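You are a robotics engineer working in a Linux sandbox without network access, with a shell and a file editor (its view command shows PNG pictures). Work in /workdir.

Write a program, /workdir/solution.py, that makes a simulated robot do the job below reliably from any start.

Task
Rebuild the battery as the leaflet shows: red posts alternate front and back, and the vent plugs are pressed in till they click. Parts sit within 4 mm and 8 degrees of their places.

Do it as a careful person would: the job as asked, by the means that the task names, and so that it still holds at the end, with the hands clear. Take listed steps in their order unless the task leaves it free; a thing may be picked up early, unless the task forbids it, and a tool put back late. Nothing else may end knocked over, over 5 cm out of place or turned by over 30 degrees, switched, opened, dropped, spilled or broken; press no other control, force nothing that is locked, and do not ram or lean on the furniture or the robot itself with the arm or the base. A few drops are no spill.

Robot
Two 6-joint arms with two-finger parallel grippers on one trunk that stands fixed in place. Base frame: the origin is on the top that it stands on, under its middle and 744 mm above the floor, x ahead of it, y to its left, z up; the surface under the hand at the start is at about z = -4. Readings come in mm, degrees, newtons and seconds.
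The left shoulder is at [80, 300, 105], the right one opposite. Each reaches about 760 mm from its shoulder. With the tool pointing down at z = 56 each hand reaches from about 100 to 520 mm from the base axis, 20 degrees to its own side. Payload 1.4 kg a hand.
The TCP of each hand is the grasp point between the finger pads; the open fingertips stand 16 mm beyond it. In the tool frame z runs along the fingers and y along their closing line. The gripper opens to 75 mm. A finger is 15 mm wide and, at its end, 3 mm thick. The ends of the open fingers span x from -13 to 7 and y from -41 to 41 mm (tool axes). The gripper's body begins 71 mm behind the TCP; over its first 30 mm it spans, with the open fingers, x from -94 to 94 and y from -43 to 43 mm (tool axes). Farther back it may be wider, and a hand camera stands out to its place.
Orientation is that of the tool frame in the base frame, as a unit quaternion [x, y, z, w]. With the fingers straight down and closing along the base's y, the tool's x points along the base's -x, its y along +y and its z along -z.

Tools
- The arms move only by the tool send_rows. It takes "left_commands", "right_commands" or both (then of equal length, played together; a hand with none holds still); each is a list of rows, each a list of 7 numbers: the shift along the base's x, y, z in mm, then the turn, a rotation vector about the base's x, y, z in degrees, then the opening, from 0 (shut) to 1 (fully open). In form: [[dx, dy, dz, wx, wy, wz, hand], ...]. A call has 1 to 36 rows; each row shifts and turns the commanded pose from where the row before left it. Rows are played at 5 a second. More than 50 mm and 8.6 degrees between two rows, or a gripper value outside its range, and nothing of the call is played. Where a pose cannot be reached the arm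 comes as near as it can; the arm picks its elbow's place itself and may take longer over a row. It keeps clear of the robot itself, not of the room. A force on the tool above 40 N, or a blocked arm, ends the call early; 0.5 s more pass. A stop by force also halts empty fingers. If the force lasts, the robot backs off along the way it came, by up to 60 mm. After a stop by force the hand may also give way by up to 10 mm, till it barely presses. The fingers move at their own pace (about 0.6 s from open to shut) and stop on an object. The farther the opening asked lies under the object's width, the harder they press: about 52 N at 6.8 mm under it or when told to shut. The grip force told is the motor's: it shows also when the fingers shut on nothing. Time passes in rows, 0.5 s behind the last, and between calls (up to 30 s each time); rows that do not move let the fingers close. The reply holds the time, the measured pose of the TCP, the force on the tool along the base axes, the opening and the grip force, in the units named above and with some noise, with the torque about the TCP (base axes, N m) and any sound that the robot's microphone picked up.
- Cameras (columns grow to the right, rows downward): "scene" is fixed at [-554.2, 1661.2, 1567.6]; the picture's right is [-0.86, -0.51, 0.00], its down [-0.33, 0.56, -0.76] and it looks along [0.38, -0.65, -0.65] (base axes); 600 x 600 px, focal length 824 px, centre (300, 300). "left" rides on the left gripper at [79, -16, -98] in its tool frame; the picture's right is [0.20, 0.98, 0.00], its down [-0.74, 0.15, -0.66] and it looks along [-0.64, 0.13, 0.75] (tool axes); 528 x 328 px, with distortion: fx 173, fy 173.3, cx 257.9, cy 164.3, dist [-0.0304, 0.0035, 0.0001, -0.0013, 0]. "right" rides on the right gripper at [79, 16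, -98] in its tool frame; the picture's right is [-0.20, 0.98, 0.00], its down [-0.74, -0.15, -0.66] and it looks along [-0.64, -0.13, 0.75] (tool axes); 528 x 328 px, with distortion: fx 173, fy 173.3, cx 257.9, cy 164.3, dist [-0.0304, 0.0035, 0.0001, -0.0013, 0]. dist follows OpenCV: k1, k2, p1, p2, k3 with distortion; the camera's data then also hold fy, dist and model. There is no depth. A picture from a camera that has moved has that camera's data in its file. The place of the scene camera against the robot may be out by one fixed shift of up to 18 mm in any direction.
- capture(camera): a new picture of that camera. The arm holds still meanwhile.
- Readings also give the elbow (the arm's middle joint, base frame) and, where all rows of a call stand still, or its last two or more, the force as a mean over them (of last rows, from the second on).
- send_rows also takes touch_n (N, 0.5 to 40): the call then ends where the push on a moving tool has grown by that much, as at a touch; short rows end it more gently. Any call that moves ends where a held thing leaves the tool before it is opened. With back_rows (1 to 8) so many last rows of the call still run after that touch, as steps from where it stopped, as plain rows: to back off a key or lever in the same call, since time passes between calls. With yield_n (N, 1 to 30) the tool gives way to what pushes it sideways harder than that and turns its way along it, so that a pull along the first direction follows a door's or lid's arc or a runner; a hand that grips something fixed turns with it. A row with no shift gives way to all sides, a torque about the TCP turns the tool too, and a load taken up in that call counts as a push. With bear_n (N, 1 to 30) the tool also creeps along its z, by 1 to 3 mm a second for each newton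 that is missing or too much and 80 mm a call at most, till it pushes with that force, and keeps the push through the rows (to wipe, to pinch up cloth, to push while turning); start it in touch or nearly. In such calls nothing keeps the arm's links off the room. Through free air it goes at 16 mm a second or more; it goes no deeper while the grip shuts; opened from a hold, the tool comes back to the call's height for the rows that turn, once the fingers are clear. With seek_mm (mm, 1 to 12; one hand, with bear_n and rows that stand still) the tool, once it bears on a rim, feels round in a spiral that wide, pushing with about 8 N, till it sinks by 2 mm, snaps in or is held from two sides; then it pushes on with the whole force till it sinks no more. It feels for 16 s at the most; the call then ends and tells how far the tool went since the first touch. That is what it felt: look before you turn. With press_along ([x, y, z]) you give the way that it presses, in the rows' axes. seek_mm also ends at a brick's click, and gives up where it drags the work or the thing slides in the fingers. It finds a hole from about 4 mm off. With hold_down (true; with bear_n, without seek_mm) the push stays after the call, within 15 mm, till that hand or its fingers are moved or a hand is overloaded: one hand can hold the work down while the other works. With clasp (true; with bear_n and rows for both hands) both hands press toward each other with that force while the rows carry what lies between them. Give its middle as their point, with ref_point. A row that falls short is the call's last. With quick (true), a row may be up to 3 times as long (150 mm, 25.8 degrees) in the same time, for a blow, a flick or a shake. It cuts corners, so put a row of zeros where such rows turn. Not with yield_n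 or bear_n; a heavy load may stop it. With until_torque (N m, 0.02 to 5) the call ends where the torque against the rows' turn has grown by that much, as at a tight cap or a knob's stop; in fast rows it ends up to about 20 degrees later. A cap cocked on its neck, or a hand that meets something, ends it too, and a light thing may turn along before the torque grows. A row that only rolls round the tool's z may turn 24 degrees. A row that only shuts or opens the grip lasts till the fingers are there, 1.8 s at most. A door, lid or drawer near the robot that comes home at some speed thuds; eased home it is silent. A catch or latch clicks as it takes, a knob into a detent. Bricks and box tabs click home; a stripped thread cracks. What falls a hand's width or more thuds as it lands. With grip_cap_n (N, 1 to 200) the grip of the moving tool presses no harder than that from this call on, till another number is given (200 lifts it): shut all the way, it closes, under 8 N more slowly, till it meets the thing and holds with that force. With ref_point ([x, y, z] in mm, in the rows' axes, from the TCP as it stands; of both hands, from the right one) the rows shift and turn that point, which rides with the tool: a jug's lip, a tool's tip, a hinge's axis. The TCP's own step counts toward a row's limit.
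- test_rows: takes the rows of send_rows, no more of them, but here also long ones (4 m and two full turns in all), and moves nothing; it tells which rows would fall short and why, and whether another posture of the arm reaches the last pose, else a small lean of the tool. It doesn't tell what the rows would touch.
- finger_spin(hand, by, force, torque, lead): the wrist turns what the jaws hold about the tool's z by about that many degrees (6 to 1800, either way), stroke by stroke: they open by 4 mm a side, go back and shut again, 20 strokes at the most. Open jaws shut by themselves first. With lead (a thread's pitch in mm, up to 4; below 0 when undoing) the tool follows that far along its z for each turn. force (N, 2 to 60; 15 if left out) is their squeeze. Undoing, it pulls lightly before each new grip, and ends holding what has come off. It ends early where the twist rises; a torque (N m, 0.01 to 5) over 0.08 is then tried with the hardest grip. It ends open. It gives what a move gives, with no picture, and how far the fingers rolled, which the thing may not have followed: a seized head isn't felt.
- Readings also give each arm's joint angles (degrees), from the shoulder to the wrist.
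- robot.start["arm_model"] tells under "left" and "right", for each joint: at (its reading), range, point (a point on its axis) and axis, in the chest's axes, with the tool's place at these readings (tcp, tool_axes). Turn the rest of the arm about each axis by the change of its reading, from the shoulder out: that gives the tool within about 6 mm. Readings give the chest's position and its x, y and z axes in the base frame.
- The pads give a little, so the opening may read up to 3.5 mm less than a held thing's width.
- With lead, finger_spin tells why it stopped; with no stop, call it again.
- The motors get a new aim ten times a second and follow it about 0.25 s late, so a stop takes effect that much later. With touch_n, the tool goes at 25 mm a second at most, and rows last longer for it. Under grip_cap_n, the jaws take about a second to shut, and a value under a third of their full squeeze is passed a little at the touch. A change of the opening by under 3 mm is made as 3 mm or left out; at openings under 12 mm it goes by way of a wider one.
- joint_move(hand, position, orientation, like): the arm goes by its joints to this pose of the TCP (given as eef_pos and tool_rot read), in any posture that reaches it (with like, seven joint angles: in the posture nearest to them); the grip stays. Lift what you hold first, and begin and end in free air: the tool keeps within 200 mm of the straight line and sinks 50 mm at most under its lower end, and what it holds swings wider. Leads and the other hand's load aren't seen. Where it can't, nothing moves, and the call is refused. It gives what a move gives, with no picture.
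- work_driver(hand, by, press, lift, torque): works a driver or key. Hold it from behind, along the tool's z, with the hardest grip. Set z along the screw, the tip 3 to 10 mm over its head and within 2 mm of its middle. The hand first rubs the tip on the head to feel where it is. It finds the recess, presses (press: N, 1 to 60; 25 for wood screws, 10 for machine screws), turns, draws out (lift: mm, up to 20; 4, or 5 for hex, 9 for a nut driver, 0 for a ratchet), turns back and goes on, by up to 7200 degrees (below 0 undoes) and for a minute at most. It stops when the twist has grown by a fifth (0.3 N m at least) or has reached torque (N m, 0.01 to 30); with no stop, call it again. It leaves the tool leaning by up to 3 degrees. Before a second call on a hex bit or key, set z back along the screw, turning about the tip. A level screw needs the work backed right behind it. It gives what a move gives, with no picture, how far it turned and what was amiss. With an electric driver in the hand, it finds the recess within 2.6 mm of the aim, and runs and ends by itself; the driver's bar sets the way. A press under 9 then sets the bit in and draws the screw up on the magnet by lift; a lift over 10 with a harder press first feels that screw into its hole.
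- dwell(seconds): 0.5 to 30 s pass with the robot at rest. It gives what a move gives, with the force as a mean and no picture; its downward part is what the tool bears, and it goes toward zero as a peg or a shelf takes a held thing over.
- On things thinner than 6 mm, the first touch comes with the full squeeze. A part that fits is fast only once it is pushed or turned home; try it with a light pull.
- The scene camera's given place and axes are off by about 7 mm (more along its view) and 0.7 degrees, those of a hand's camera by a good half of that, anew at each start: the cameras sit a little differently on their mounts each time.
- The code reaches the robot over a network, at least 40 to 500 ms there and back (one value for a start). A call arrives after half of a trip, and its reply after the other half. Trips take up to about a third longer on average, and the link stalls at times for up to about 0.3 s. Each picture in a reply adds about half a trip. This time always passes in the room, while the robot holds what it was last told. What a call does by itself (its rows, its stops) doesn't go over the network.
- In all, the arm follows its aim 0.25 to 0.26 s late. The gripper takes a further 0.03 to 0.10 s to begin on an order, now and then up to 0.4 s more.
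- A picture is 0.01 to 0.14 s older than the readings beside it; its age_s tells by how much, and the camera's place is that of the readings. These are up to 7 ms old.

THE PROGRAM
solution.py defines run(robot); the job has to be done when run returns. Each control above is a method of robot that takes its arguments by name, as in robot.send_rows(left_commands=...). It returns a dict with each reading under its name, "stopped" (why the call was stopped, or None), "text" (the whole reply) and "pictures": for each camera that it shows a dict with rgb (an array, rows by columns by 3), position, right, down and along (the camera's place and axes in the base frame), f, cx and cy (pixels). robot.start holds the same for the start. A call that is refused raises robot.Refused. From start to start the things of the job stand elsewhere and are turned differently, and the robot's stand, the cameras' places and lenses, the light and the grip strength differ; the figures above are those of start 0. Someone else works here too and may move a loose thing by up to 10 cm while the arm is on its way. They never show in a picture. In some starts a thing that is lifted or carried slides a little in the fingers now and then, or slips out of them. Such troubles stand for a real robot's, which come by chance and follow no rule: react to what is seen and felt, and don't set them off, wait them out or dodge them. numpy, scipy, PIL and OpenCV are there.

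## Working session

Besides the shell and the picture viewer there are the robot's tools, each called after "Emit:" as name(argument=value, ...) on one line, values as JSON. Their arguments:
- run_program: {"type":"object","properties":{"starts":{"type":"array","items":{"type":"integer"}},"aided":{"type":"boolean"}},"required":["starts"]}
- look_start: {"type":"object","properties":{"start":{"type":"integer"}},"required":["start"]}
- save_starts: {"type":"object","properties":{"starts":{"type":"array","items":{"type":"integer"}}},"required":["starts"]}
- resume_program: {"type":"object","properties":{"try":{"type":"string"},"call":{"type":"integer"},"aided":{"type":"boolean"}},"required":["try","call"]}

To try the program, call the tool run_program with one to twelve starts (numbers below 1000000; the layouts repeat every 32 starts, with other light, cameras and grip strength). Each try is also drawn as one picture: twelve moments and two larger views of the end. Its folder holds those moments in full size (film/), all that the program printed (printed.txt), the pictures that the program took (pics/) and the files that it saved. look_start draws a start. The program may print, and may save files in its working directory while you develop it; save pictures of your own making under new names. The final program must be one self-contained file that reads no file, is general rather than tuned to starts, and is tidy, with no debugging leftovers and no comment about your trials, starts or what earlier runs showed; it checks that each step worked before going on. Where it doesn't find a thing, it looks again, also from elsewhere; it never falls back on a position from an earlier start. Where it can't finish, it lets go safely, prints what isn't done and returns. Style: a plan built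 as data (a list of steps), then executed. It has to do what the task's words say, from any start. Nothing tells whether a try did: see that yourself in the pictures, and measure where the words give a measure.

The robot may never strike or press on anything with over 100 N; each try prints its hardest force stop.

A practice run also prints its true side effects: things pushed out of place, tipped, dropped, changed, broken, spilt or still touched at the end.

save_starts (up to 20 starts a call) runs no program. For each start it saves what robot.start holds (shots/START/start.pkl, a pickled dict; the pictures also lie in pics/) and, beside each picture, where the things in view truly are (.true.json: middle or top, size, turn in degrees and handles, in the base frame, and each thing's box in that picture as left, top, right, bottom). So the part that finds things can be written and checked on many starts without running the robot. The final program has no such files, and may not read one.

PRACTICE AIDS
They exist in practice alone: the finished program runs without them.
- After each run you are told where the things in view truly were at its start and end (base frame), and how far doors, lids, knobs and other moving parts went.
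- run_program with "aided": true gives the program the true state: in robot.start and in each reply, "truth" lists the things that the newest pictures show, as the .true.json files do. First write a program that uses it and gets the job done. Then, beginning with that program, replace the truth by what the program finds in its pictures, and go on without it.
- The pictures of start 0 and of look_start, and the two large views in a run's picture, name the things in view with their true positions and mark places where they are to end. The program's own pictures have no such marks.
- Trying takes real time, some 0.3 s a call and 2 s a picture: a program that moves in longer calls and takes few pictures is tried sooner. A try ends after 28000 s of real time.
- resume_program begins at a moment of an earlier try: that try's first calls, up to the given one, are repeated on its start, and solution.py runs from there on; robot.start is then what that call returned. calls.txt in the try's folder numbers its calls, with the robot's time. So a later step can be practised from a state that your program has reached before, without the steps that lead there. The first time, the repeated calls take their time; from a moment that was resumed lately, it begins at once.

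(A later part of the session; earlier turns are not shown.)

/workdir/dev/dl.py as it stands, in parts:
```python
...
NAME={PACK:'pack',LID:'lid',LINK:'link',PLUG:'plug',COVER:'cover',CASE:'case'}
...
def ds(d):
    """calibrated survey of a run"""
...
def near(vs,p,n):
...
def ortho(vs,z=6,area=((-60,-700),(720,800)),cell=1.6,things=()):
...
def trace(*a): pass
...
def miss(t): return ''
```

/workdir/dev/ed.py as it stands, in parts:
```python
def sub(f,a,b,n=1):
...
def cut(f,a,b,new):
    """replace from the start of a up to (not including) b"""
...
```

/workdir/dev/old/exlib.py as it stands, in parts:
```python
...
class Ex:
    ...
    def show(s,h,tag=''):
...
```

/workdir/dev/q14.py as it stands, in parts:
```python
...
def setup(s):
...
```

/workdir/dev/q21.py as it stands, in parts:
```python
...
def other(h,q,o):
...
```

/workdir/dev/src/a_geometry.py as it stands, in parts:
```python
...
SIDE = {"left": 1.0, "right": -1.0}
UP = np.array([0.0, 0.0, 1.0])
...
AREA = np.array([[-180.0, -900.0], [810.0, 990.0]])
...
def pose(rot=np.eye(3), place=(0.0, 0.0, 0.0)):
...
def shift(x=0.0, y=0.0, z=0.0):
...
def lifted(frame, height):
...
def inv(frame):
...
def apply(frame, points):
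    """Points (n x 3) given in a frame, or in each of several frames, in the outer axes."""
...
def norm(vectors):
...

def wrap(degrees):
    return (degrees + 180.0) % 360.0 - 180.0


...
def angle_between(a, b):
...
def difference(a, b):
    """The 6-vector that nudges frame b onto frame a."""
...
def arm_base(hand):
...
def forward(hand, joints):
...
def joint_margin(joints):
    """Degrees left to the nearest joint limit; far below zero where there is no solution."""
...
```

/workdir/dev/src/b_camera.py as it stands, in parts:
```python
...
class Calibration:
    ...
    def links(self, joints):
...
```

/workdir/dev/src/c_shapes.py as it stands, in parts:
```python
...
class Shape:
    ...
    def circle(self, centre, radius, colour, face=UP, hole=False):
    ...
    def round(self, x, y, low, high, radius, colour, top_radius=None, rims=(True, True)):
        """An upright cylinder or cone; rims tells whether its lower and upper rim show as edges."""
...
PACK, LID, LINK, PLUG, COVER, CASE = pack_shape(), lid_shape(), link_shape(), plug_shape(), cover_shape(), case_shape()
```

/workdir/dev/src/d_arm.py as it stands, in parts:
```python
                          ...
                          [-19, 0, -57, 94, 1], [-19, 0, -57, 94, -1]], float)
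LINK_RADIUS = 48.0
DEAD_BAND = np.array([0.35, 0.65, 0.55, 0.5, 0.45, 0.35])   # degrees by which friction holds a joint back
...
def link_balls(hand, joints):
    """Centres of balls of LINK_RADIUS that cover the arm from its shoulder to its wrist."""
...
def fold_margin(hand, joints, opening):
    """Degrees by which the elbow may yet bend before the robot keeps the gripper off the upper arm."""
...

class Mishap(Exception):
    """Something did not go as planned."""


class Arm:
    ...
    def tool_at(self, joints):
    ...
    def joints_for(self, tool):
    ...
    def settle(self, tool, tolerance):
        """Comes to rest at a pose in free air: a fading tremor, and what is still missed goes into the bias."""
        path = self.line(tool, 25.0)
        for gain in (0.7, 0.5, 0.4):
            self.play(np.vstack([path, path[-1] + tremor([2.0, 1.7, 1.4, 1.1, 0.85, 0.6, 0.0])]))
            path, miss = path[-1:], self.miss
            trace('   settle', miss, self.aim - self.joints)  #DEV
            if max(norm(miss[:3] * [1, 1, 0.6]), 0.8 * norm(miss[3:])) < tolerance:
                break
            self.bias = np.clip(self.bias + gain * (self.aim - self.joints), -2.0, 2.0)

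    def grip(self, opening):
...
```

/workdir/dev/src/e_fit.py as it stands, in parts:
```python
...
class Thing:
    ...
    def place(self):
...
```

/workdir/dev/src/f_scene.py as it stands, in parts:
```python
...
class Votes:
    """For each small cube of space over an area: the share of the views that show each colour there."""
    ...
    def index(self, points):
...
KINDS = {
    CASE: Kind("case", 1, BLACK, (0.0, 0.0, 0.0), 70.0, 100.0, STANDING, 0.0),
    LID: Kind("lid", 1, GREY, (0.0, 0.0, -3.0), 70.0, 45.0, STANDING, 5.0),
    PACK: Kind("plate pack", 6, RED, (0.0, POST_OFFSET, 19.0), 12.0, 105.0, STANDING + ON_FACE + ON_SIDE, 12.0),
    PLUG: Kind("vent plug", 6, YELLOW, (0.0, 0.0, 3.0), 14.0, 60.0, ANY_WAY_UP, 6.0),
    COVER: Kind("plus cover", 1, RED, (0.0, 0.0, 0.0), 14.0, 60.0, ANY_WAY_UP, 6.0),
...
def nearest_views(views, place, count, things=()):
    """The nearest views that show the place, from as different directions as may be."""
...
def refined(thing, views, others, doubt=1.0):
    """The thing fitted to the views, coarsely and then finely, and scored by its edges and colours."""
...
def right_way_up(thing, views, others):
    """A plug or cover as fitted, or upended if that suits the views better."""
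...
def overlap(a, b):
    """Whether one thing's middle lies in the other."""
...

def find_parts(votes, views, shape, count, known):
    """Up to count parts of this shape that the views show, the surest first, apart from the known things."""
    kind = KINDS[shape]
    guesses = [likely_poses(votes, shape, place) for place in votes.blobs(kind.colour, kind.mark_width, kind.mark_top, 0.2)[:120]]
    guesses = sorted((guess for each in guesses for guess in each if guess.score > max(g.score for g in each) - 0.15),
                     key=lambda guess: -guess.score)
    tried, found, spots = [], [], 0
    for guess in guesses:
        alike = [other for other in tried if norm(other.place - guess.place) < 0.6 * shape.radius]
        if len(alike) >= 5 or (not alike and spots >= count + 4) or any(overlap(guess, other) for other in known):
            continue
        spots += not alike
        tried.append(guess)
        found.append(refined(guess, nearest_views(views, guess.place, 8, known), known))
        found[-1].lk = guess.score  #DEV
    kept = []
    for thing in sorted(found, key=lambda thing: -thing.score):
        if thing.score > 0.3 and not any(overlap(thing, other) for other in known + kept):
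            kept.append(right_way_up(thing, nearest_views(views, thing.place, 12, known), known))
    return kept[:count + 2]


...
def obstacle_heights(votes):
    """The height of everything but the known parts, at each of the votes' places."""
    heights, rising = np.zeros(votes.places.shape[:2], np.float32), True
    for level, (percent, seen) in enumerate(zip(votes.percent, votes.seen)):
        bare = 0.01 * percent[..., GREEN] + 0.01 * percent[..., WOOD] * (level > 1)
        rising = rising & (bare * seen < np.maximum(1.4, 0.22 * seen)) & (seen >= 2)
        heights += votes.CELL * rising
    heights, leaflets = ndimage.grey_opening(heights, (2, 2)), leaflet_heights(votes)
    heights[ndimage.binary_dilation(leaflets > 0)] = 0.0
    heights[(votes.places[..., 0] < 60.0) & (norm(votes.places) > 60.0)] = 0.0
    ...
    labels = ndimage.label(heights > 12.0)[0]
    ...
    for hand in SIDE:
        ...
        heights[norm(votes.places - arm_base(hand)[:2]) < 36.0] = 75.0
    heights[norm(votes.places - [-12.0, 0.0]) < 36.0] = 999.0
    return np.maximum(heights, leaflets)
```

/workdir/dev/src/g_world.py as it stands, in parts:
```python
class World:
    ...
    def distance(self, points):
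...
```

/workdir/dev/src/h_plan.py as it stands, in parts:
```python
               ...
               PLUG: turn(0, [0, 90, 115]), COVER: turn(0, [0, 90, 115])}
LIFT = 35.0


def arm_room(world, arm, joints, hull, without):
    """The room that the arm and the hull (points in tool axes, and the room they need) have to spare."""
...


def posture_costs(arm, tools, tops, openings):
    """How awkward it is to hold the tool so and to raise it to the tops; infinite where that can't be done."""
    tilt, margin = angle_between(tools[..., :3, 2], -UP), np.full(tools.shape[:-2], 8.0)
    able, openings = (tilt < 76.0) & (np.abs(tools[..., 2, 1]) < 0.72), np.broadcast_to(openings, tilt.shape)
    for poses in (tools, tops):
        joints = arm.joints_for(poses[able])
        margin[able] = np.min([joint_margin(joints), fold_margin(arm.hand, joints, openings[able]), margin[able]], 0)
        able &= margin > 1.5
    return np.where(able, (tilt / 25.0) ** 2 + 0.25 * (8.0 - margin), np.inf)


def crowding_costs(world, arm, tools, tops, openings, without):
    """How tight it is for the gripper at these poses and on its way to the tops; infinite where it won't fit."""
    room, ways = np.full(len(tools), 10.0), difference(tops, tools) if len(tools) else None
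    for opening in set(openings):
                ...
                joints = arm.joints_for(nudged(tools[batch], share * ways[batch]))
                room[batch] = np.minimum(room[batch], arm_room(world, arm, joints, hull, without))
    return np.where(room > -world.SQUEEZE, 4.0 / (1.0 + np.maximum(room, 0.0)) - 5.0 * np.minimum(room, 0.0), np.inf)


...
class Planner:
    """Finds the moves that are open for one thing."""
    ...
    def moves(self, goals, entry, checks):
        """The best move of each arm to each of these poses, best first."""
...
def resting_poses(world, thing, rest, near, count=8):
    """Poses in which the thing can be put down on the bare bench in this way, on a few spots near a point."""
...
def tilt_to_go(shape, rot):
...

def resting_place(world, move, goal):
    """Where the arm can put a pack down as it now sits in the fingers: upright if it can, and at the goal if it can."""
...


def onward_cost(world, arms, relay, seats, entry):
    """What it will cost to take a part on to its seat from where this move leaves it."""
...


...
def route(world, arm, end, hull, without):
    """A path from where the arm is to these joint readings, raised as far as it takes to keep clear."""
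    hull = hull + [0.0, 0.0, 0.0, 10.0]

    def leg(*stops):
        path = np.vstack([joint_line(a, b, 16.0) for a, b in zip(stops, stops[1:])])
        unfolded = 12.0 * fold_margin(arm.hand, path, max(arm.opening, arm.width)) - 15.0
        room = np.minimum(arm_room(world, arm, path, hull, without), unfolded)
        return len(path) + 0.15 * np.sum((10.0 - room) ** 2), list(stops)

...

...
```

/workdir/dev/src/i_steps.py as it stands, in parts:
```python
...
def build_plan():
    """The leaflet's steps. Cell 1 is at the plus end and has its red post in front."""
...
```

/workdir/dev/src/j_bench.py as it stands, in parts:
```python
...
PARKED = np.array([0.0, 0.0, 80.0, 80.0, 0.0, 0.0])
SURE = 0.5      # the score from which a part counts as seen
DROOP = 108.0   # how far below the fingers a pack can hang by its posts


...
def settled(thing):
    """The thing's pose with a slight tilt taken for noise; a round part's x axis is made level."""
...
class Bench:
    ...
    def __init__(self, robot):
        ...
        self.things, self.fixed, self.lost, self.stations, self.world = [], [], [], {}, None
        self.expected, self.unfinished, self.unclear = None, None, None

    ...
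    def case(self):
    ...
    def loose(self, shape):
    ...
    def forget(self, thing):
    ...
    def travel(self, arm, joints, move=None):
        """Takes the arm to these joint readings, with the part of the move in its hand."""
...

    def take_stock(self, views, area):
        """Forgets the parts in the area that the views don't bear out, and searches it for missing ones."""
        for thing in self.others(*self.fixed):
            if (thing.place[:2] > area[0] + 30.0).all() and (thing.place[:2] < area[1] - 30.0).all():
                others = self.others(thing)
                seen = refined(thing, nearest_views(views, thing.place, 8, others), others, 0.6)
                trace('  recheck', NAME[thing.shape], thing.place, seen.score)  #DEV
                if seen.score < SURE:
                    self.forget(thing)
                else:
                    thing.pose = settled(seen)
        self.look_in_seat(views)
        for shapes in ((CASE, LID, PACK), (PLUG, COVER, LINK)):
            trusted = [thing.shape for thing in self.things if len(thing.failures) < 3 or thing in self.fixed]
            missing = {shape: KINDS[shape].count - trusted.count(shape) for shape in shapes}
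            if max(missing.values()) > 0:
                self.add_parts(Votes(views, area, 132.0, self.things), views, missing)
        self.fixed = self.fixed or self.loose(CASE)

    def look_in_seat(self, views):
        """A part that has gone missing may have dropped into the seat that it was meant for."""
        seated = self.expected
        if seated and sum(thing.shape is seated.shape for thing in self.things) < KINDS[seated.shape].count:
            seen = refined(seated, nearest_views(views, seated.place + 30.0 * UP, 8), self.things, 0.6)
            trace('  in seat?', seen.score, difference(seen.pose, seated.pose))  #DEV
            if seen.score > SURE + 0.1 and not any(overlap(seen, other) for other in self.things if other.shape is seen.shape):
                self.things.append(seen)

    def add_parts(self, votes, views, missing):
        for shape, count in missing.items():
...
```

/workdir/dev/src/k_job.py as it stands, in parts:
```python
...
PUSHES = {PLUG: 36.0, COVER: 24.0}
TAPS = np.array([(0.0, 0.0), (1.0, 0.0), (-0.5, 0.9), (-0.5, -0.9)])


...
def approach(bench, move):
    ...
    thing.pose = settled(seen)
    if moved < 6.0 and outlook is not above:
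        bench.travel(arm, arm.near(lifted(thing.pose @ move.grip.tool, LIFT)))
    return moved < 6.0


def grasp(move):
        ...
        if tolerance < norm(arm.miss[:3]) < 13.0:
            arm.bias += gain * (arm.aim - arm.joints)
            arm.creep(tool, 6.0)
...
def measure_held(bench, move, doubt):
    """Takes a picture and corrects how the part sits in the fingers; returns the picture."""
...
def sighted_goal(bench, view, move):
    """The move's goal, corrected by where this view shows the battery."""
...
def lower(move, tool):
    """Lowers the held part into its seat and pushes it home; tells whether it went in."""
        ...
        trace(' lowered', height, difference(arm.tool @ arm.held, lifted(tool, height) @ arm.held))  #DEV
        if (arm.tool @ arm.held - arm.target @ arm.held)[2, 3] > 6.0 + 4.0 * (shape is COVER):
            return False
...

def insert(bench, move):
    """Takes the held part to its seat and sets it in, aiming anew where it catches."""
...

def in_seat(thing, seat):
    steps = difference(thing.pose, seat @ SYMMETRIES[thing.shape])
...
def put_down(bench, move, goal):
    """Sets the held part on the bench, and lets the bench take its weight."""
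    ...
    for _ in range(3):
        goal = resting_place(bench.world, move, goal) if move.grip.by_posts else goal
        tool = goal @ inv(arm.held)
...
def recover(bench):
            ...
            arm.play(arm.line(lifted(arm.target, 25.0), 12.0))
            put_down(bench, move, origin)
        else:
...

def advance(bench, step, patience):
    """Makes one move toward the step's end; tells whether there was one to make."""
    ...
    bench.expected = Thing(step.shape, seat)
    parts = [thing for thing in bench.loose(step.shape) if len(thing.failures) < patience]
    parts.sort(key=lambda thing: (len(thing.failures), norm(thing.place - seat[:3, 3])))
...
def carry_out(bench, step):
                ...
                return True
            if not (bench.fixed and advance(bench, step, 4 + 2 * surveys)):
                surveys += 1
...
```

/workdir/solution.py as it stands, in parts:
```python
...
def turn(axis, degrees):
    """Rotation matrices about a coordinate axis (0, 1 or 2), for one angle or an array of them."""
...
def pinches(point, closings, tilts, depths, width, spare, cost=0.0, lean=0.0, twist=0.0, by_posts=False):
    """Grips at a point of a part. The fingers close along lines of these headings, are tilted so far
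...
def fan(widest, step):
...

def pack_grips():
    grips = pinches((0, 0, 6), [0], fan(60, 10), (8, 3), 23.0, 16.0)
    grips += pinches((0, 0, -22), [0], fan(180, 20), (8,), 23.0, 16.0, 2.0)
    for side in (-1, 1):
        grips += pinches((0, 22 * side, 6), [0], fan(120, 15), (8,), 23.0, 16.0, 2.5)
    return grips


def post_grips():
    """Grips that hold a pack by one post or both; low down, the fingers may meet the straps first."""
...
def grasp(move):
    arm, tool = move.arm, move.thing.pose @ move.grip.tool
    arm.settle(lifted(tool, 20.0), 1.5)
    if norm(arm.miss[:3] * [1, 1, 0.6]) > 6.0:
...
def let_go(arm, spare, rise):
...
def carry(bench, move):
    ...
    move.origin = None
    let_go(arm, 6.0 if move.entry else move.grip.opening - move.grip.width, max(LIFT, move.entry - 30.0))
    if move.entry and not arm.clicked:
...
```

```bash
cd /workdir/dev; cp -r src old/src9; python3 - <<'E'
from ed import *
# body model
sub('d','LINK_RADIUS = 48.0','''# The same for the robot's body; all but the last two are on both sides of the gripper.
BODY_BALLS = np.array([[-2, 9, 6, 9, 1], [-81, 50, -62, 17, 0], [-13, 41, -46, 25, 0], [-59, 0, -83, 39, 0],
                       [84, -17, -112, 17, 0], [32, 0, -121, 18, 0]], float)
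LINK_RADIUS = 48.0''')
sub('d','class Mishap(','''def body_margin(hand, joints, opening):
    """Millimetres that the hand may yet go before the robot keeps it off the arms' feet and the pole between them."""
    balls = np.vstack([BODY_BALLS, BODY_BALLS[:-2] * [1, -1, 1, 1, -1]])
    centres = (balls[:, :3] + np.outer(balls[:, 4], [0.0, opening / 2, 0.0])) * [1, SIDE[hand], 1]
    x, y, z = np.concatenate([apply(forward(hand, joints), centres), link_balls(hand, joints)[:, 10:]], 1).T
    aside = np.abs(np.abs(y) - 300.0)
    foot = box_distance(np.abs(x - 66.0) - 25.0, aside - 104.0, z + 0.21 * aside - 80.0)
    socket, pole = box_distance(np.hypot(x, y) - 49.0, z - 50.0), np.hypot(0.93 * x + 0.35 * z - 32.0, y) - 20.0
    return (np.min([foot, socket, pole], 0).T - np.append(balls[:, 3], [37.0] * 9)).min(1)


class Mishap(''')
sub('a','def wrap(degrees):','''def box_distance(*beyond):
    """The signed distance from a box, given how far a point is beyond each pair of its faces."""
    return norm(np.maximum(np.stack(beyond, -1), 0.0)) + np.minimum(np.max(beyond, 0), 0.0)


def wrap(degrees):''')
cut('h','def arm_room(','def posture_costs','''def arm_room(world, arm, joints, opening, hull, without):
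    """The room that the arm and the hull (points in tool axes, and the room they need) have to spare."""
    tools, balls = arm.tool_at(joints), arm.calibration.links(joints)
    points, outer = apply(tools, hull[:, :3]), np.flatnonzero(hull[:, 3] > 10.0)[::2]
    own = (norm(points[:, outer, None] - balls[:, None, :7:2]).min(2) - np.minimum(hull[outer, 3], 20.0)).min(1) - 35.0
    points, wanted = np.concatenate([points, balls[:, 10:]], 1), np.append(hull[:, 3], [LINK_RADIUS] * (balls.shape[1] - 10))
    beside = (norm(points[..., :2] - arm_base(arm.hand)[:2] * [1, -1]) - wanted).min(1) - 52.0
    return np.min([world.room(points, wanted, without), own, beside, 0.5 * body_margin(arm.hand, joints, opening) - 4.5], 0)


''')
sub('h','arm_room(world, arm, joints, hull, without))','arm_room(world, arm, joints, opening, hull, without))')
sub('h','''    hull = hull + [0.0, 0.0, 0.0, 10.0]
''','''    hull, opening = hull + [0.0, 0.0, 0.0, 10.0], max(arm.opening, arm.width)
''')
sub('h','''fold_margin(arm.hand, path, max(arm.opening, arm.width)) - 15.0
        room = np.minimum(arm_room(world, arm, path, hull, without), unfolded)''','''fold_margin(arm.hand, path, opening) - 15.0
        room = np.minimum(arm_room(world, arm, path, opening, hull, without), unfolded)''')
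sub('f','heights[norm(votes.places - [-12.0, 0.0]) < 36.0] = 999.0','heights[norm(votes.places - [-12.0, 0.0]) < 30.0] = 130.0\n    heights[norm(votes.places - [-55.0, 0.0]) < 30.0] = 999.0')
# stretch cost
cut('h','def posture_costs','def crowding_costs','''def posture_costs(arm, tools, tops, openings):
    """How awkward it is to hold the tool so and to raise it to the tops; infinite where that can't be done."""
    tilt, margin = angle_between(tools[..., :3, 2], -UP), np.full(tools.shape[:-2], 8.0)
    able, openings = (tilt < 76.0) & (np.abs(tools[..., 2, 1]) < 0.72), np.broadcast_to(openings, tilt.shape)
    costs = (tilt / 25.0) ** 2
    for poses in (tools, tops):
        joints = arm.joints_for(poses[able])
        margin[able] = np.min([joint_margin(joints), fold_margin(arm.hand, joints, openings[able]), margin[able]], 0)
        costs[able] += (np.maximum(STRETCHED - joints[:, 2], 0.0) / 20.0) ** 2
        able &= margin > 1.5
    return np.where(able, costs + 0.25 * (8.0 - margin), np.inf)


''')
sub('h','LIFT = 35.0\n','LIFT = 35.0\nSTRETCHED = 58.0    # the elbow angle below which the arm is hard to place\n')
# bias
sub('d','''            self.bias = np.clip(self.bias + gain * (self.aim - self.joints), -2.0, 2.0)
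''','''            self.learn(gain)

    def learn(self, gain):
        """Adds a share of what is missed to the bias, which may shift the tool by 12 mm at the most."""
        bias = self.bias + gain * (self.aim - self.joints)
        effect = difference(*forward(self.hand, [self.aim + bias, self.aim]))
        self.bias = bias * 12.0 / max(norm(effect * [1, 1, 1, 3, 3, 3]), 12.0)
''')
sub('k','arm.bias += gain * (arm.aim - arm.joints)','arm.learn(gain)')
# approach
sub('k','''    if moved < 6.0 and outlook is not above:
        bench.travel(arm, arm.near(lifted(thing.pose @ move.grip.tool, LIFT)))
    return moved < 6.0
''','''    bench.replanning = moved > (14.0 if bench.replanning else 6.0)
    if not bench.replanning and outlook is not above:
        bench.travel(arm, arm.near(lifted(thing.pose @ move.grip.tool, LIFT)))
    return not bench.replanning
''')
sub('j','self.expected, self.unfinished, self.unclear = None, None, None','self.expected, self.unfinished, self.unclear, self.replanning = None, None, None, False')
# taps
sub('k','TAPS = np.array([(0.0, 0.0), (1.0, 0.0), (-0.5, 0.9), (-0.5, -0.9)])\n','TAPS = {PACK: 5, LID: 6, LINK: 6, PLUG: 12, COVER: 8}\n')
cut('k','def insert(','def in_seat','''def likeliest_offset(caught, spacing):
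    """Where a seat most likely is, from where it was sighted, given the offsets at which the part caught on its rim."""
    grid = np.mgrid[-4:4.1:0.25, -4:4.1:0.25].reshape(2, -1).T
    odds = np.exp(-0.25 * norm(grid) ** 2)
    for offset in caught:
        odds *= 1.0 - 0.8 * np.exp(-0.6 * norm(grid - offset / spacing) ** 2)
    return spacing * grid[np.argmax(odds)]


def insert(bench, move):
    """Takes the held part to its seat and sets it in, aiming anew where it catches. The height at which
    a small part catches also tells by how much the camera misjudged its distance."""
    arm, shape, entry = move.arm, move.thing.shape, move.entry
    bench.travel(arm, arm.near(lifted(move.goal @ inv(arm.held), entry + 18.0)), move)
    goal, caught, misjudged = move.goal, [], np.zeros(2)
    for _ in range(TAPS[shape]):
        arm.settle(lifted(goal @ inv(arm.held), entry + 10.0), 2.5)
        view = measure_held(bench, move, 0.4 if caught else 0.8)
        goal, aim = sighted_goal(bench, view, move), likeliest_offset(caught, 1.1 + 0.02 * entry) - misjudged
        if lower(move, shift(*aim) @ goal @ inv(arm.held)):
            move.thing.pose = move.goal
            return
        reached, sight = (arm.tool @ arm.held - goal)[:3, 3], move.thing.place - view.pose[:3, 3]
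        if shape is PLUG and reached[2] > 3.0:
            misjudged = np.clip(entry - 1.0 - reached[2], -2.0, 3.5) * sight[:2] / min(sight[2], -70.0)
        caught.append((aim + reached[:2]) / 2 + misjudged)
        trace(' caught', aim, reached, misjudged)  #DEV
    raise Mishap("it doesn't go in")


''')
sub('k','''[2, 3] > 6.0 + 4.0 * (shape is COVER):''','''[2, 3] > min(0.5 * entry, 6.0) + 4.0 * (shape is COVER):''')
# put back on the bare bench
cut('h','def resting_place(','def onward_cost','''def resting_place(world, move, goal, detour):
    """Where the arm can put its part down as it now sits in the fingers, upright if it can.
    Any other place than the goal costs the detour."""
    planner, grip = Planner(world, [], move.thing), replace(move.grip, final=inv(move.arm.held))
    planner.starts.append((move.arm, np.array([grip]), np.zeros(1)))
    others = np.vstack([resting_poses(world, move.thing, rest, goal[:3, 3], 12) for rest in (np.eye(3), goal[:3, :3])])
    options = [(each.cost + 0.25 * tilt_to_go(move.thing.shape, each.goal) + extra, each.goal)
               for goals, extra in ((goal[None], 0.0), (others, detour)) for each in planner.moves(goals, 0.0, 1)]
    return min(options, key=lambda option: option[0])[1] if options else goal


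''')
sub('k','resting_place(bench.world, move, goal) if','resting_place(bench.world, move, goal, 6.0) if')
sub('k','put_down(bench, move, origin)','put_down(bench, move, resting_place(bench.world, move, origin, -6.0))')
# stock taking
cut('j','    def take_stock','\n\n# ---' if False else '    def add_parts','''    def take_stock(self, views, area):
        """Checks the parts in the area against the views, and searches it for missing and doubtful ones.
        A missing part may also have dropped into the seat that it was meant for."""
        hunches = [self.sighted(self.expected, views)] if self.expected else []
        hunches = [hunch for hunch in hunches if hunch.score > CERTAIN]
        for thing in self.others(*self.fixed):
            if (thing.place[:2] > area[0] + 30.0).all() and (thing.place[:2] < area[1] - 30.0).all():
                seen = self.sighted(thing, views)
                trace('  recheck', NAME[thing.shape], thing.place, seen.score)  #DEV
                if seen.score < CERTAIN or thing.failures:
                    self.forget(thing)
                    hunches.append(seen)
                else:
                    thing.pose, thing.score = settled(seen), seen.score
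        for shapes in ((CASE, LID, PACK), (PLUG, COVER, LINK)):
            trusted = [thing.shape for thing in self.things if len(thing.failures) < 3 or thing in self.fixed]
            missing = {shape: KINDS[shape].count - trusted.count(shape) for shape in shapes}
            if max(missing.values()) > 0:
                votes = Votes(views, area, 132.0, self.things)
                for shape in (shape for shape in shapes if missing[shape] > 0):
                    self.add_parts(find_parts(votes, views, shape, missing[shape], self.things, hunches))
        self.fixed = self.fixed or self.loose(CASE)

    def sighted(self, thing, views):
        others = self.others(thing)
        top = thing.place + 0.8 * thing.shape.high[2] * UP * (thing is self.expected)
        return refined(thing, nearest_views(views, top, 8, others), others, 0.6)

''')
s=open('src/j_bench.py').read(); s=s[:s.index('    def add_parts')]+'''    def add_parts(self, found):
        """Takes these parts on; each keeps the failures of one that was lost at its place."""
        for thing in found:
            trace('  found', NAME[thing.shape], thing.place, angle_between(thing.pose[:3, 2], UP), thing.score, miss(thing))  #DEV
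            if thing.score > SURE or thing.shape is CASE:
                before = [lost.failures for lost in self.lost if lost.shape is thing.shape and overlap(lost, thing)]
                self.things.append(Thing(thing.shape, settled(thing), thing.score, list(before[-1]) if before else []))
'''
s=s.replace("SURE = 0.5      # the score from which a part counts as seen\n","SURE = 0.5      # the score from which a part counts as seen\nCERTAIN = 0.58  # and from which no better match is looked for\n")
open('src/j_bench.py','w').write(s)
sub('f','def find_parts(votes, views, shape, count, known):\n    """Up to count parts of this shape that the views show, the surest first, apart from the known things."""','def find_parts(votes, views, shape, count, known, hunches):\n    """Up to count parts of this shape apart from the known things: the surest of the hunches and of what the views show."""')
sub('f','''    kept = []
    for thing in sorted(found, key=lambda thing: -thing.score):
        if thing.score > 0.3 and not any(overlap(thing, other) for other in known + kept):
            kept.append(right_way_up(thing, nearest_views(views, thing.place, 12, known), known))
    return kept[:count + 2]''','''    found = [thing for thing in found if not any(overlap(thing, other) for other in known)]
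    kept = []
    for thing in sorted(found + [hunch for hunch in hunches if hunch.shape is shape], key=lambda thing: -thing.score):
        if len(kept) < count and thing.score > 0.3 and not any(overlap(thing, other) for other in known + kept if other.shape is shape):
            kept.append(right_way_up(thing, nearest_views(views, thing.place, 12, known), known))
    return kept''')
sub('k','def advance(bench, step, patience):','def advance(bench, step, surveys):')
sub('k','if len(thing.failures) < patience]','if len(thing.failures) < 4 + 2 * surveys and (surveys or thing.score > CERTAIN)]')
sub('k','advance(bench, step, 4 + 2 * surveys)','advance(bench, step, surveys)')
E
cat ed.py; grep -h SURVEY /workdir/runs/02[23]*/trace.txt | sed 's/.*low//' | tr '\n' ' '; cat q7.py q14.py
```

```text
def sub(f,a,b,n=1):
    import glob
    f=f if '/' in f or '.' in f else glob.glob('/workdir/dev/src/'+f+'_*.py')[0]
    s=open(f).read(); assert a in s,(f,a); open(f,'w').write(s.replace(a,b,n))
def cut(f,a,b,new):
    """replace from the start of a up to (not including) b"""
    import glob
    f=f if '/' in f or '.' in f else glob.glob('/workdir/dev/src/'+f+'_*.py')[0]
    s=open(f).read(); i=s.index(a); j=s.index(b,i+1) if b else len(s); open(f,'w').write(s[:i]+new+s[j:])
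 []  []  [('case', np.float64(0.56))]  []  []  []  []  [('pack', np.float64(0.56))]  []  [] from dl import *
class FR:
    def __init__(s,d): s.start=readlog(d)[0][2]
for s in map(int,sys.argv[1:]):
  Ps,err,G=pickle.load(open(DS[s]+'/cal.pkl','rb')); r=FR(DS[s]); arms=[Arm(r,h) for h in SIDE]
  for a in arms: a.calibration.errors=err[a.hand]
  th=[t for t in things_of(s) if t.score>.45]; t0=time.time(); W=World(th,np.load(DS[s]+'/H.npy')); case=th[0]; loose=th[1:]; o='== %d'%s
  for t in loose: t.pose=settled(t)
  for st in build_plan():
    seat=case.pose@st.seat; t0=time.time(); o+=' '
    for k in range(5):
        c=sorted([t for t in loose if t.shape is st.shape],key=lambda t:norm(t.place-case.place))
        if not c: o+='none'; break
        m=next_move(W,arms,c,seat,st.entry)
        if m is None: t=c[0]; o+='FAIL%s(%d)%s'%(NAME[t.shape],angle_between(t.pose[:3,2],UP),t.place.round()); t.pose=seat; loose.remove(t); break
        t=m.thing
        if m.cost>12 or not m.entry or k: o+='%s(%d)%s%d:%d>%d/%.0f'%(NAME[t.shape][:2],angle_between(t.pose[:3,2],UP),m.arm.hand[0],m.grip.width,angle_between((t.pose@m.grip.tool)[:3,2],-UP),angle_between((m.goal@m.grip.final)[:3,2],-UP),m.cost)
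        else: o+='.'
        t.pose=m.goal
        if m.entry: loose.remove(t); break
        if t.shape in (PLUG,COVER,LINK):
            a=angle_between(t.pose[:3,2],UP); t.pose=pose(from_rotvec(unit(np.cross(UP,t.pose[:3,2]))*(round(a/90)*90-a))@t.pose[:3,:3],t.place); t.pose[2,3]-=apply(t.pose,t.shape.edges[:,:3])[:,2].min()
        t.pose=settled(t); o+='+(%d)'%angle_between(t.pose[:3,2],UP)
    if time.time()-t0>4: o+='[%.0fs]'%(time.time()-t0)
  print(o,flush=True)
from dl import *
class FR:
    def __init__(s,d): s.start=readlog(d)[0][2]
def setup(s):
  Ps,err,G=pickle.load(open(DS[s]+'/cal.pkl','rb')); r=FR(DS[s]); arms=[Arm(r,h) for h in SIDE]
  for a in arms: a.calibration.errors=err[a.hand]
  th=[t for t in things_of(s) if t.score>.45]
  for t in th: t.pose=settled(t)
  return arms,th,World(th,np.load(DS[s]+'/H.npy'))
```

```bash
cd /workdir/dev; (python3 q7.py 7 16 18 14 0 11 > o1 2>&1 &  python3 q7.py 19 22 3 12 13 17 > o2 2>&1; wait); cat o1 o2
```

```text
== 7 . . . . . pa(80)l59:39>29/15+(90)pa(90)r59:40>50/13+(0)pa(0)r23:10>10/4 . . . . . li(0)l16:21>14/50+(0)li(0)r45:0>0/3 . . . . . pl(151)r17:17>35/17+(90)pl(90)r17:45>44/17 .
== 16 . . . . pa(0)l23:0>0/1+(0)pa(0)r23:10>10/4 pa(0)l23:0>0/1+(0)pa(0)r23:10>10/5 . . . . . li(0)r16:15>0/16 . . . . . . .
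== 18 . . . pa(0)l23:0>0/2+(0)pa(0)l23:10>9/4 pa(0)l23:50>50/11+(0)pa(0)l23:10>9/4 pa(90)l59:39>40/16+(90)pa(90)r59:40>50/14+(0)pa(0)l23:10>9/4 . . . . li(0)l16:19>19/27 li(0)l16:21>14/37 . . . . . . .
== 14 . . . . pa(0)l23:15>14/5+(0)pa(0)l23:10>10/5 . . . . . . . . . . . . . .
== 0 . . . pa(0)l23:0>0/1+(0)pa(0)l23:10>9/4 pa(0)l23:30>29/7+(0)pa(0)l23:10>9/4 pa(0)l59:0>0/6+(0)pa(0)l23:10>9/4 li(6)r17:37>40/14 . . . . . . . . . . pl(180)r17:30>35/4+(90)pl(90)l17:30>59/15[5s] .
== 11 . . . . pa(0)l9:45>45/27+(0)pa(0)l23:10>9/4 pa(71)l9:51>33/59+(90)pa(90)l59:30>59/14+(0)pa(0)l23:10>9/4 li(6)r46:6>0/1+(0)li(0)l46:10>9/1 . . . . . . . . . . . .
== 19 . . . . pa(0)l23:59>59/14+(0)pa(0)l23:10>9/4 pa(80)l61:49>40/32+(90)pa(90)l59:40>50/13+(0)pa(0)l23:10>9/4 . . . . . none . . . . . . .
== 22 . . . pa(0)l23:0>0/1+(0)pa(0)r23:10>10/5 pa(0)l9:44>45/19+(0)pa(0)r23:10>10/5 pa(90)l61:40>40/19+(90)pa(90)r59:40>50/13+(0)pa(0)r23:10>10/4 . . . . . li(0)l16:19>19/12+(0)li(0)r45:10>10/4 . . . . . pl(179)r17:44>19/11+(90)pl(90)r17:37>52/14[4s] .
== 3 . . . . . pa(91)l9:32>59/21+(0)pa(0)l23:10>10/5 . . . . . . . . . . . . .
== 12 . . . . pa(0)l23:10>10/2+(0)pa(0)l23:19>20/6 pa(0)l59:29>29/8+(0)pa(0)l23:19>20/6 . . . . . . . . . . pl(180)r17:29>35/5+(90)pl(90)r17:22>67/19[7s] pl(180)r17:45>19/10+(90)pl(90)r17:44>45/13[5s] .
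== 13 . . . . pa(0)l59:59>59/16+(0)pa(0)l23:10>9/4 FAILpack(90)[492. 365.  12.] . . . . . li(0)l45:10>10/6+(0)li(0)l45:10>9/4 . . . . . . .
== 17 . . . pa(0)l23:20>19/2+(0)pa(0)l23:10>9/4 . pa(0)l23:60>59/23+(0)pa(0)l23:10>9/5 . . . . li(0)l16:29>29/17 none . . . . . . .
```

```bash
cd /workdir/dev; cat > q39.py <<'E'
from q14 import *
for s in map(int,sys.argv[1:]):
  arms,th,W=setup(s); case=th[0]
  for t in th:
    if t.shape is PACK:
      L=copy(W); L.things=[x for x in th if x.shape is not PACK]+[Thing(PACK,case.pose@st.seat) for st in build_plan()[:5]]
      t0=time.time(); c=[[min([c.min() for a,g,c in Planner(w,arms,t,by_posts=b).starts]+[99]) for b in (False,True)] for w in (W,L)]
      if min(c[1])>10: print(s,t.place.round(),round(tilt_to_go(PACK,t.pose)),np.round(c).ravel(),'%.1fs'%(time.time()-t0))
E
python3 q39.py 1 2 3 5 6 7 11 13 15 17 18 19 20 22 31
```

```text
1 [562. 645.  27.] 75 [99. 21. 99. 21.] 0.0s
3 [181. 313.  19.] 91 [99. 14. 99. 14.] 0.2s
6 [510.   8.  29.] 72 [99. 19. 99. 19.] 0.1s
7 [477. -47.  21.] 80 [99. 13. 99. 13.] 0.1s
11 [692. 445.  55.] 0 [99. 21. 42. 21.] 0.1s
11 [565. 625.  28.] 72 [99. 19. 99. 19.] 0.1s
13 [492. 365.  12.] 90 [99 99 99 99] 0.1s
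13 [627. 615.  55.] 0 [99. 10. 99. 10.] 0.1s
15 [433. 321.  11.] 90 [99. 30. 99. 30.] 0.1s
17 [549. 768.  54.] 0 [17. 99. 17. 23.] 0.1s
18 [467. 613.  12.] 90 [99. 12. 99. 12.] 0.1s
19 [460. 748.  23.] 80 [99. 28. 99. 28.] 0.0s
22 [348.   7.  13.] 90 [99. 16. 99. 16.] 0.1s
22 [596. 148.  55.] 0 [99. 14. 99. 14.] 0.2s
```

```bash
cd /workdir/dev; cat > q40.py <<'E'
from q14 import *
s=int(sys.argv[1]); arms,th,W=setup(s); vs,cal,G=ds(s); c=np.array(sys.argv[2:4],float)
area=(c-[260,260],c+[200,260]); im=ortho(vs,12,area,.8)
H=W.heights; x,y=np.meshgrid(np.arange(area[1][0],area[0][0],-.8),np.arange(area[1][1],area[0][1],-.8),indexing='ij'); h=H[np.clip(((y-AREA[0,1])/3).round().astype(int),0,H.shape[0]-1),np.clip(((x-AREA[0,0])/3).round().astype(int),0,H.shape[1]-1)]
b=cv2.applyColorMap(np.clip(h*2,0,255).astype(np.uint8),cv2.COLORMAP_TURBO)
for t in th:
    for p in ((area[1]-apply(t.pose,t.shape.edges[:,:3])[:,:2])/.8)[:,::-1].astype(int): cv2.circle(b,tuple(p.tolist()),1,(255,255,255),-1)
cv2.imwrite('/workdir/view/a.png',np.hstack([im,b]))
for t in th:
    if t.shape in (PACK,CASE): print(NAME[t.shape],t.place.round(),t.pose[:3,2].round(2),t.pose[:3,0].round(2))
E
python3 q40.py 13 492 365
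```

```text
case [362. 285.  90.] [-0.  0.  1.] [-0.16 -0.99  0.  ]
pack [200. 386.  55.] [-0.  0.  1.] [-0.53 -0.85  0.  ]
pack [177. 477.  55.] [ 0. -0.  1.] [ 0.5  -0.87 -0.  ]
pack [253. 561.  55.] [-0. -0.  1.] [-0.87  0.49 -0.  ]
pack [492. 365.  12.] [-0.67 -0.74 -0.  ] [ 0. -0. -1.]
pack [627. 615.  55.] [ 0. -0.  1.] [ 0.74  0.68 -0.  ]
pack [496. 229.  55.] [0. 0. 1.] [-0.95 -0.32  0.  ]
```

View /workdir/view/a.png

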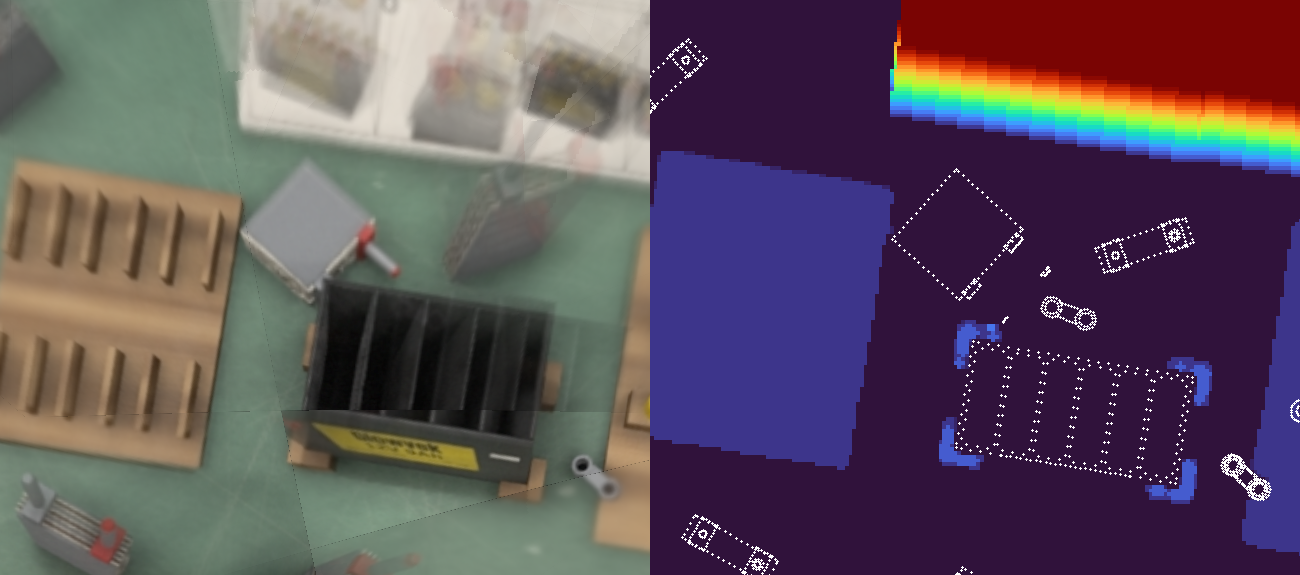

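```bash
cd /workdir/dev; python3 - <<'E'
from ed import *
sub('h','''        grips += pinches((0, 22 * side, 6), [0], fan(120, 15), (8,), 23.0, 16.0, 2.5)
''','''        grips += pinches((0, 22 * side, 6), [0], fan(120, 15), (8,), 23.0, 16.0, 2.5)
        face = pose(turn(1, 90.0 * side), (0.0, 0.0, -18.9))
        grips += [replace(grip, tool=face @ grip.tool, final=face @ grip.final)
                  for aside in (-8, 0, 8) for grip in pinches((0, aside, 0), [0], fan(50, 10), (5, 1), 71.8, 3.2, 10.0)]
''')
sub('h','def pack_grips():\n','def pack_grips():\n    """Grips across a pack\'s plates and, for one that lies flat, grips from its top to its bottom."""\n')
sub('k','arm.settle(lifted(tool, 20.0), 1.5)','arm.settle(lifted(tool, 20.0), min(1.5, 0.2 * (move.grip.opening - move.grip.width)))')
sub('k','let_go(arm, 6.0 if move.entry else move.grip.opening - move.grip.width,','let_go(arm, 6.0 if move.entry else move.grip.opening - arm.width,')
E
(python3 q7.py 13 15 1 5 > o1 2>&1 &  python3 q7.py 18 22 3 31 > o2 2>&1; wait); cat o1 o2 | cut -c1-200; cat src/*.py harness.py x6.py > ../solution.py
```

```text
== 13 . . . . pa(0)l59:59>59/16+(0)pa(0)l23:10>9/4 pa(90)l71:10>10/11+(90)pa(90)l59:40>50/13+(0)pa(0)l23:10>9/4[5s] . . . . . li(0)l45:10>10/6+(0)li(0)l45:10>9/4 . . . . . . .
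== 15 . . . . pa(0)r59:10>10/6+(0)pa(0)r23:10>10/5 pa(90)l9:44>45/35+(90)pa(90)r59:40>50/13+(0)pa(0)r23:10>10/4 . . . . . . . . . . . pl(89)r17:45>45/14 .
== 1 . . . . pa(0)l23:0>0/1+(0)pa(0)l23:10>9/4 pa(74)l71:35>29/24+(90)pa(90)l59:40>50/13+(0)pa(0)l23:10>9/4[4s] . . . . li(12)r45:12>0/3+(0)li(0)l45:10>9/4 li(0)l16:29>30/14 . . . . . . .
== 5 . . . . pa(0)l23:20>19/2+(0)pa(0)l23:10>10/5 pa(89)l59:30>29/10+(90)pa(90)l59:40>50/13+(0)pa(0)l23:19>20/6[6s] . . . . . . . . . . . pl(90)l17:45>45/12 co(89)r17:30>60/18
== 18 . . . pa(0)l23:0>0/2+(0)pa(0)l23:10>9/4 pa(0)l23:50>50/11+(0)pa(0)l23:10>9/4 pa(90)l71:20>19/13+(90)pa(90)r59:40>50/13+(0)pa(0)l23:10>9/4[6s] . . . . li(0)l16:19>19/27 li(0)l16:21>14/37 . . . . 
== 22 . . . pa(0)l23:0>0/1+(0)pa(0)r23:10>10/5 pa(0)l9:44>45/19+(0)pa(0)r23:10>10/5 pa(90)r71:0>0/11+(90)pa(90)l59:40>50/13+(0)pa(0)r23:10>10/4[5s] . . . . . li(0)l16:19>19/12+(0)li(0)r45:10>10/4 . . 
== 3 . . . . . pa(91)l9:32>59/21+(0)pa(0)l23:10>10/5 . . . . . . . . . . . . .
== 31 . . . . . pa(69)l9:7>75/25+(0)pa(0)l23:10>9/5 . . . . . . . . . . . pl(88)l17:16>14/4+(90)pl(90)r17:45>44/15[6s] .
```

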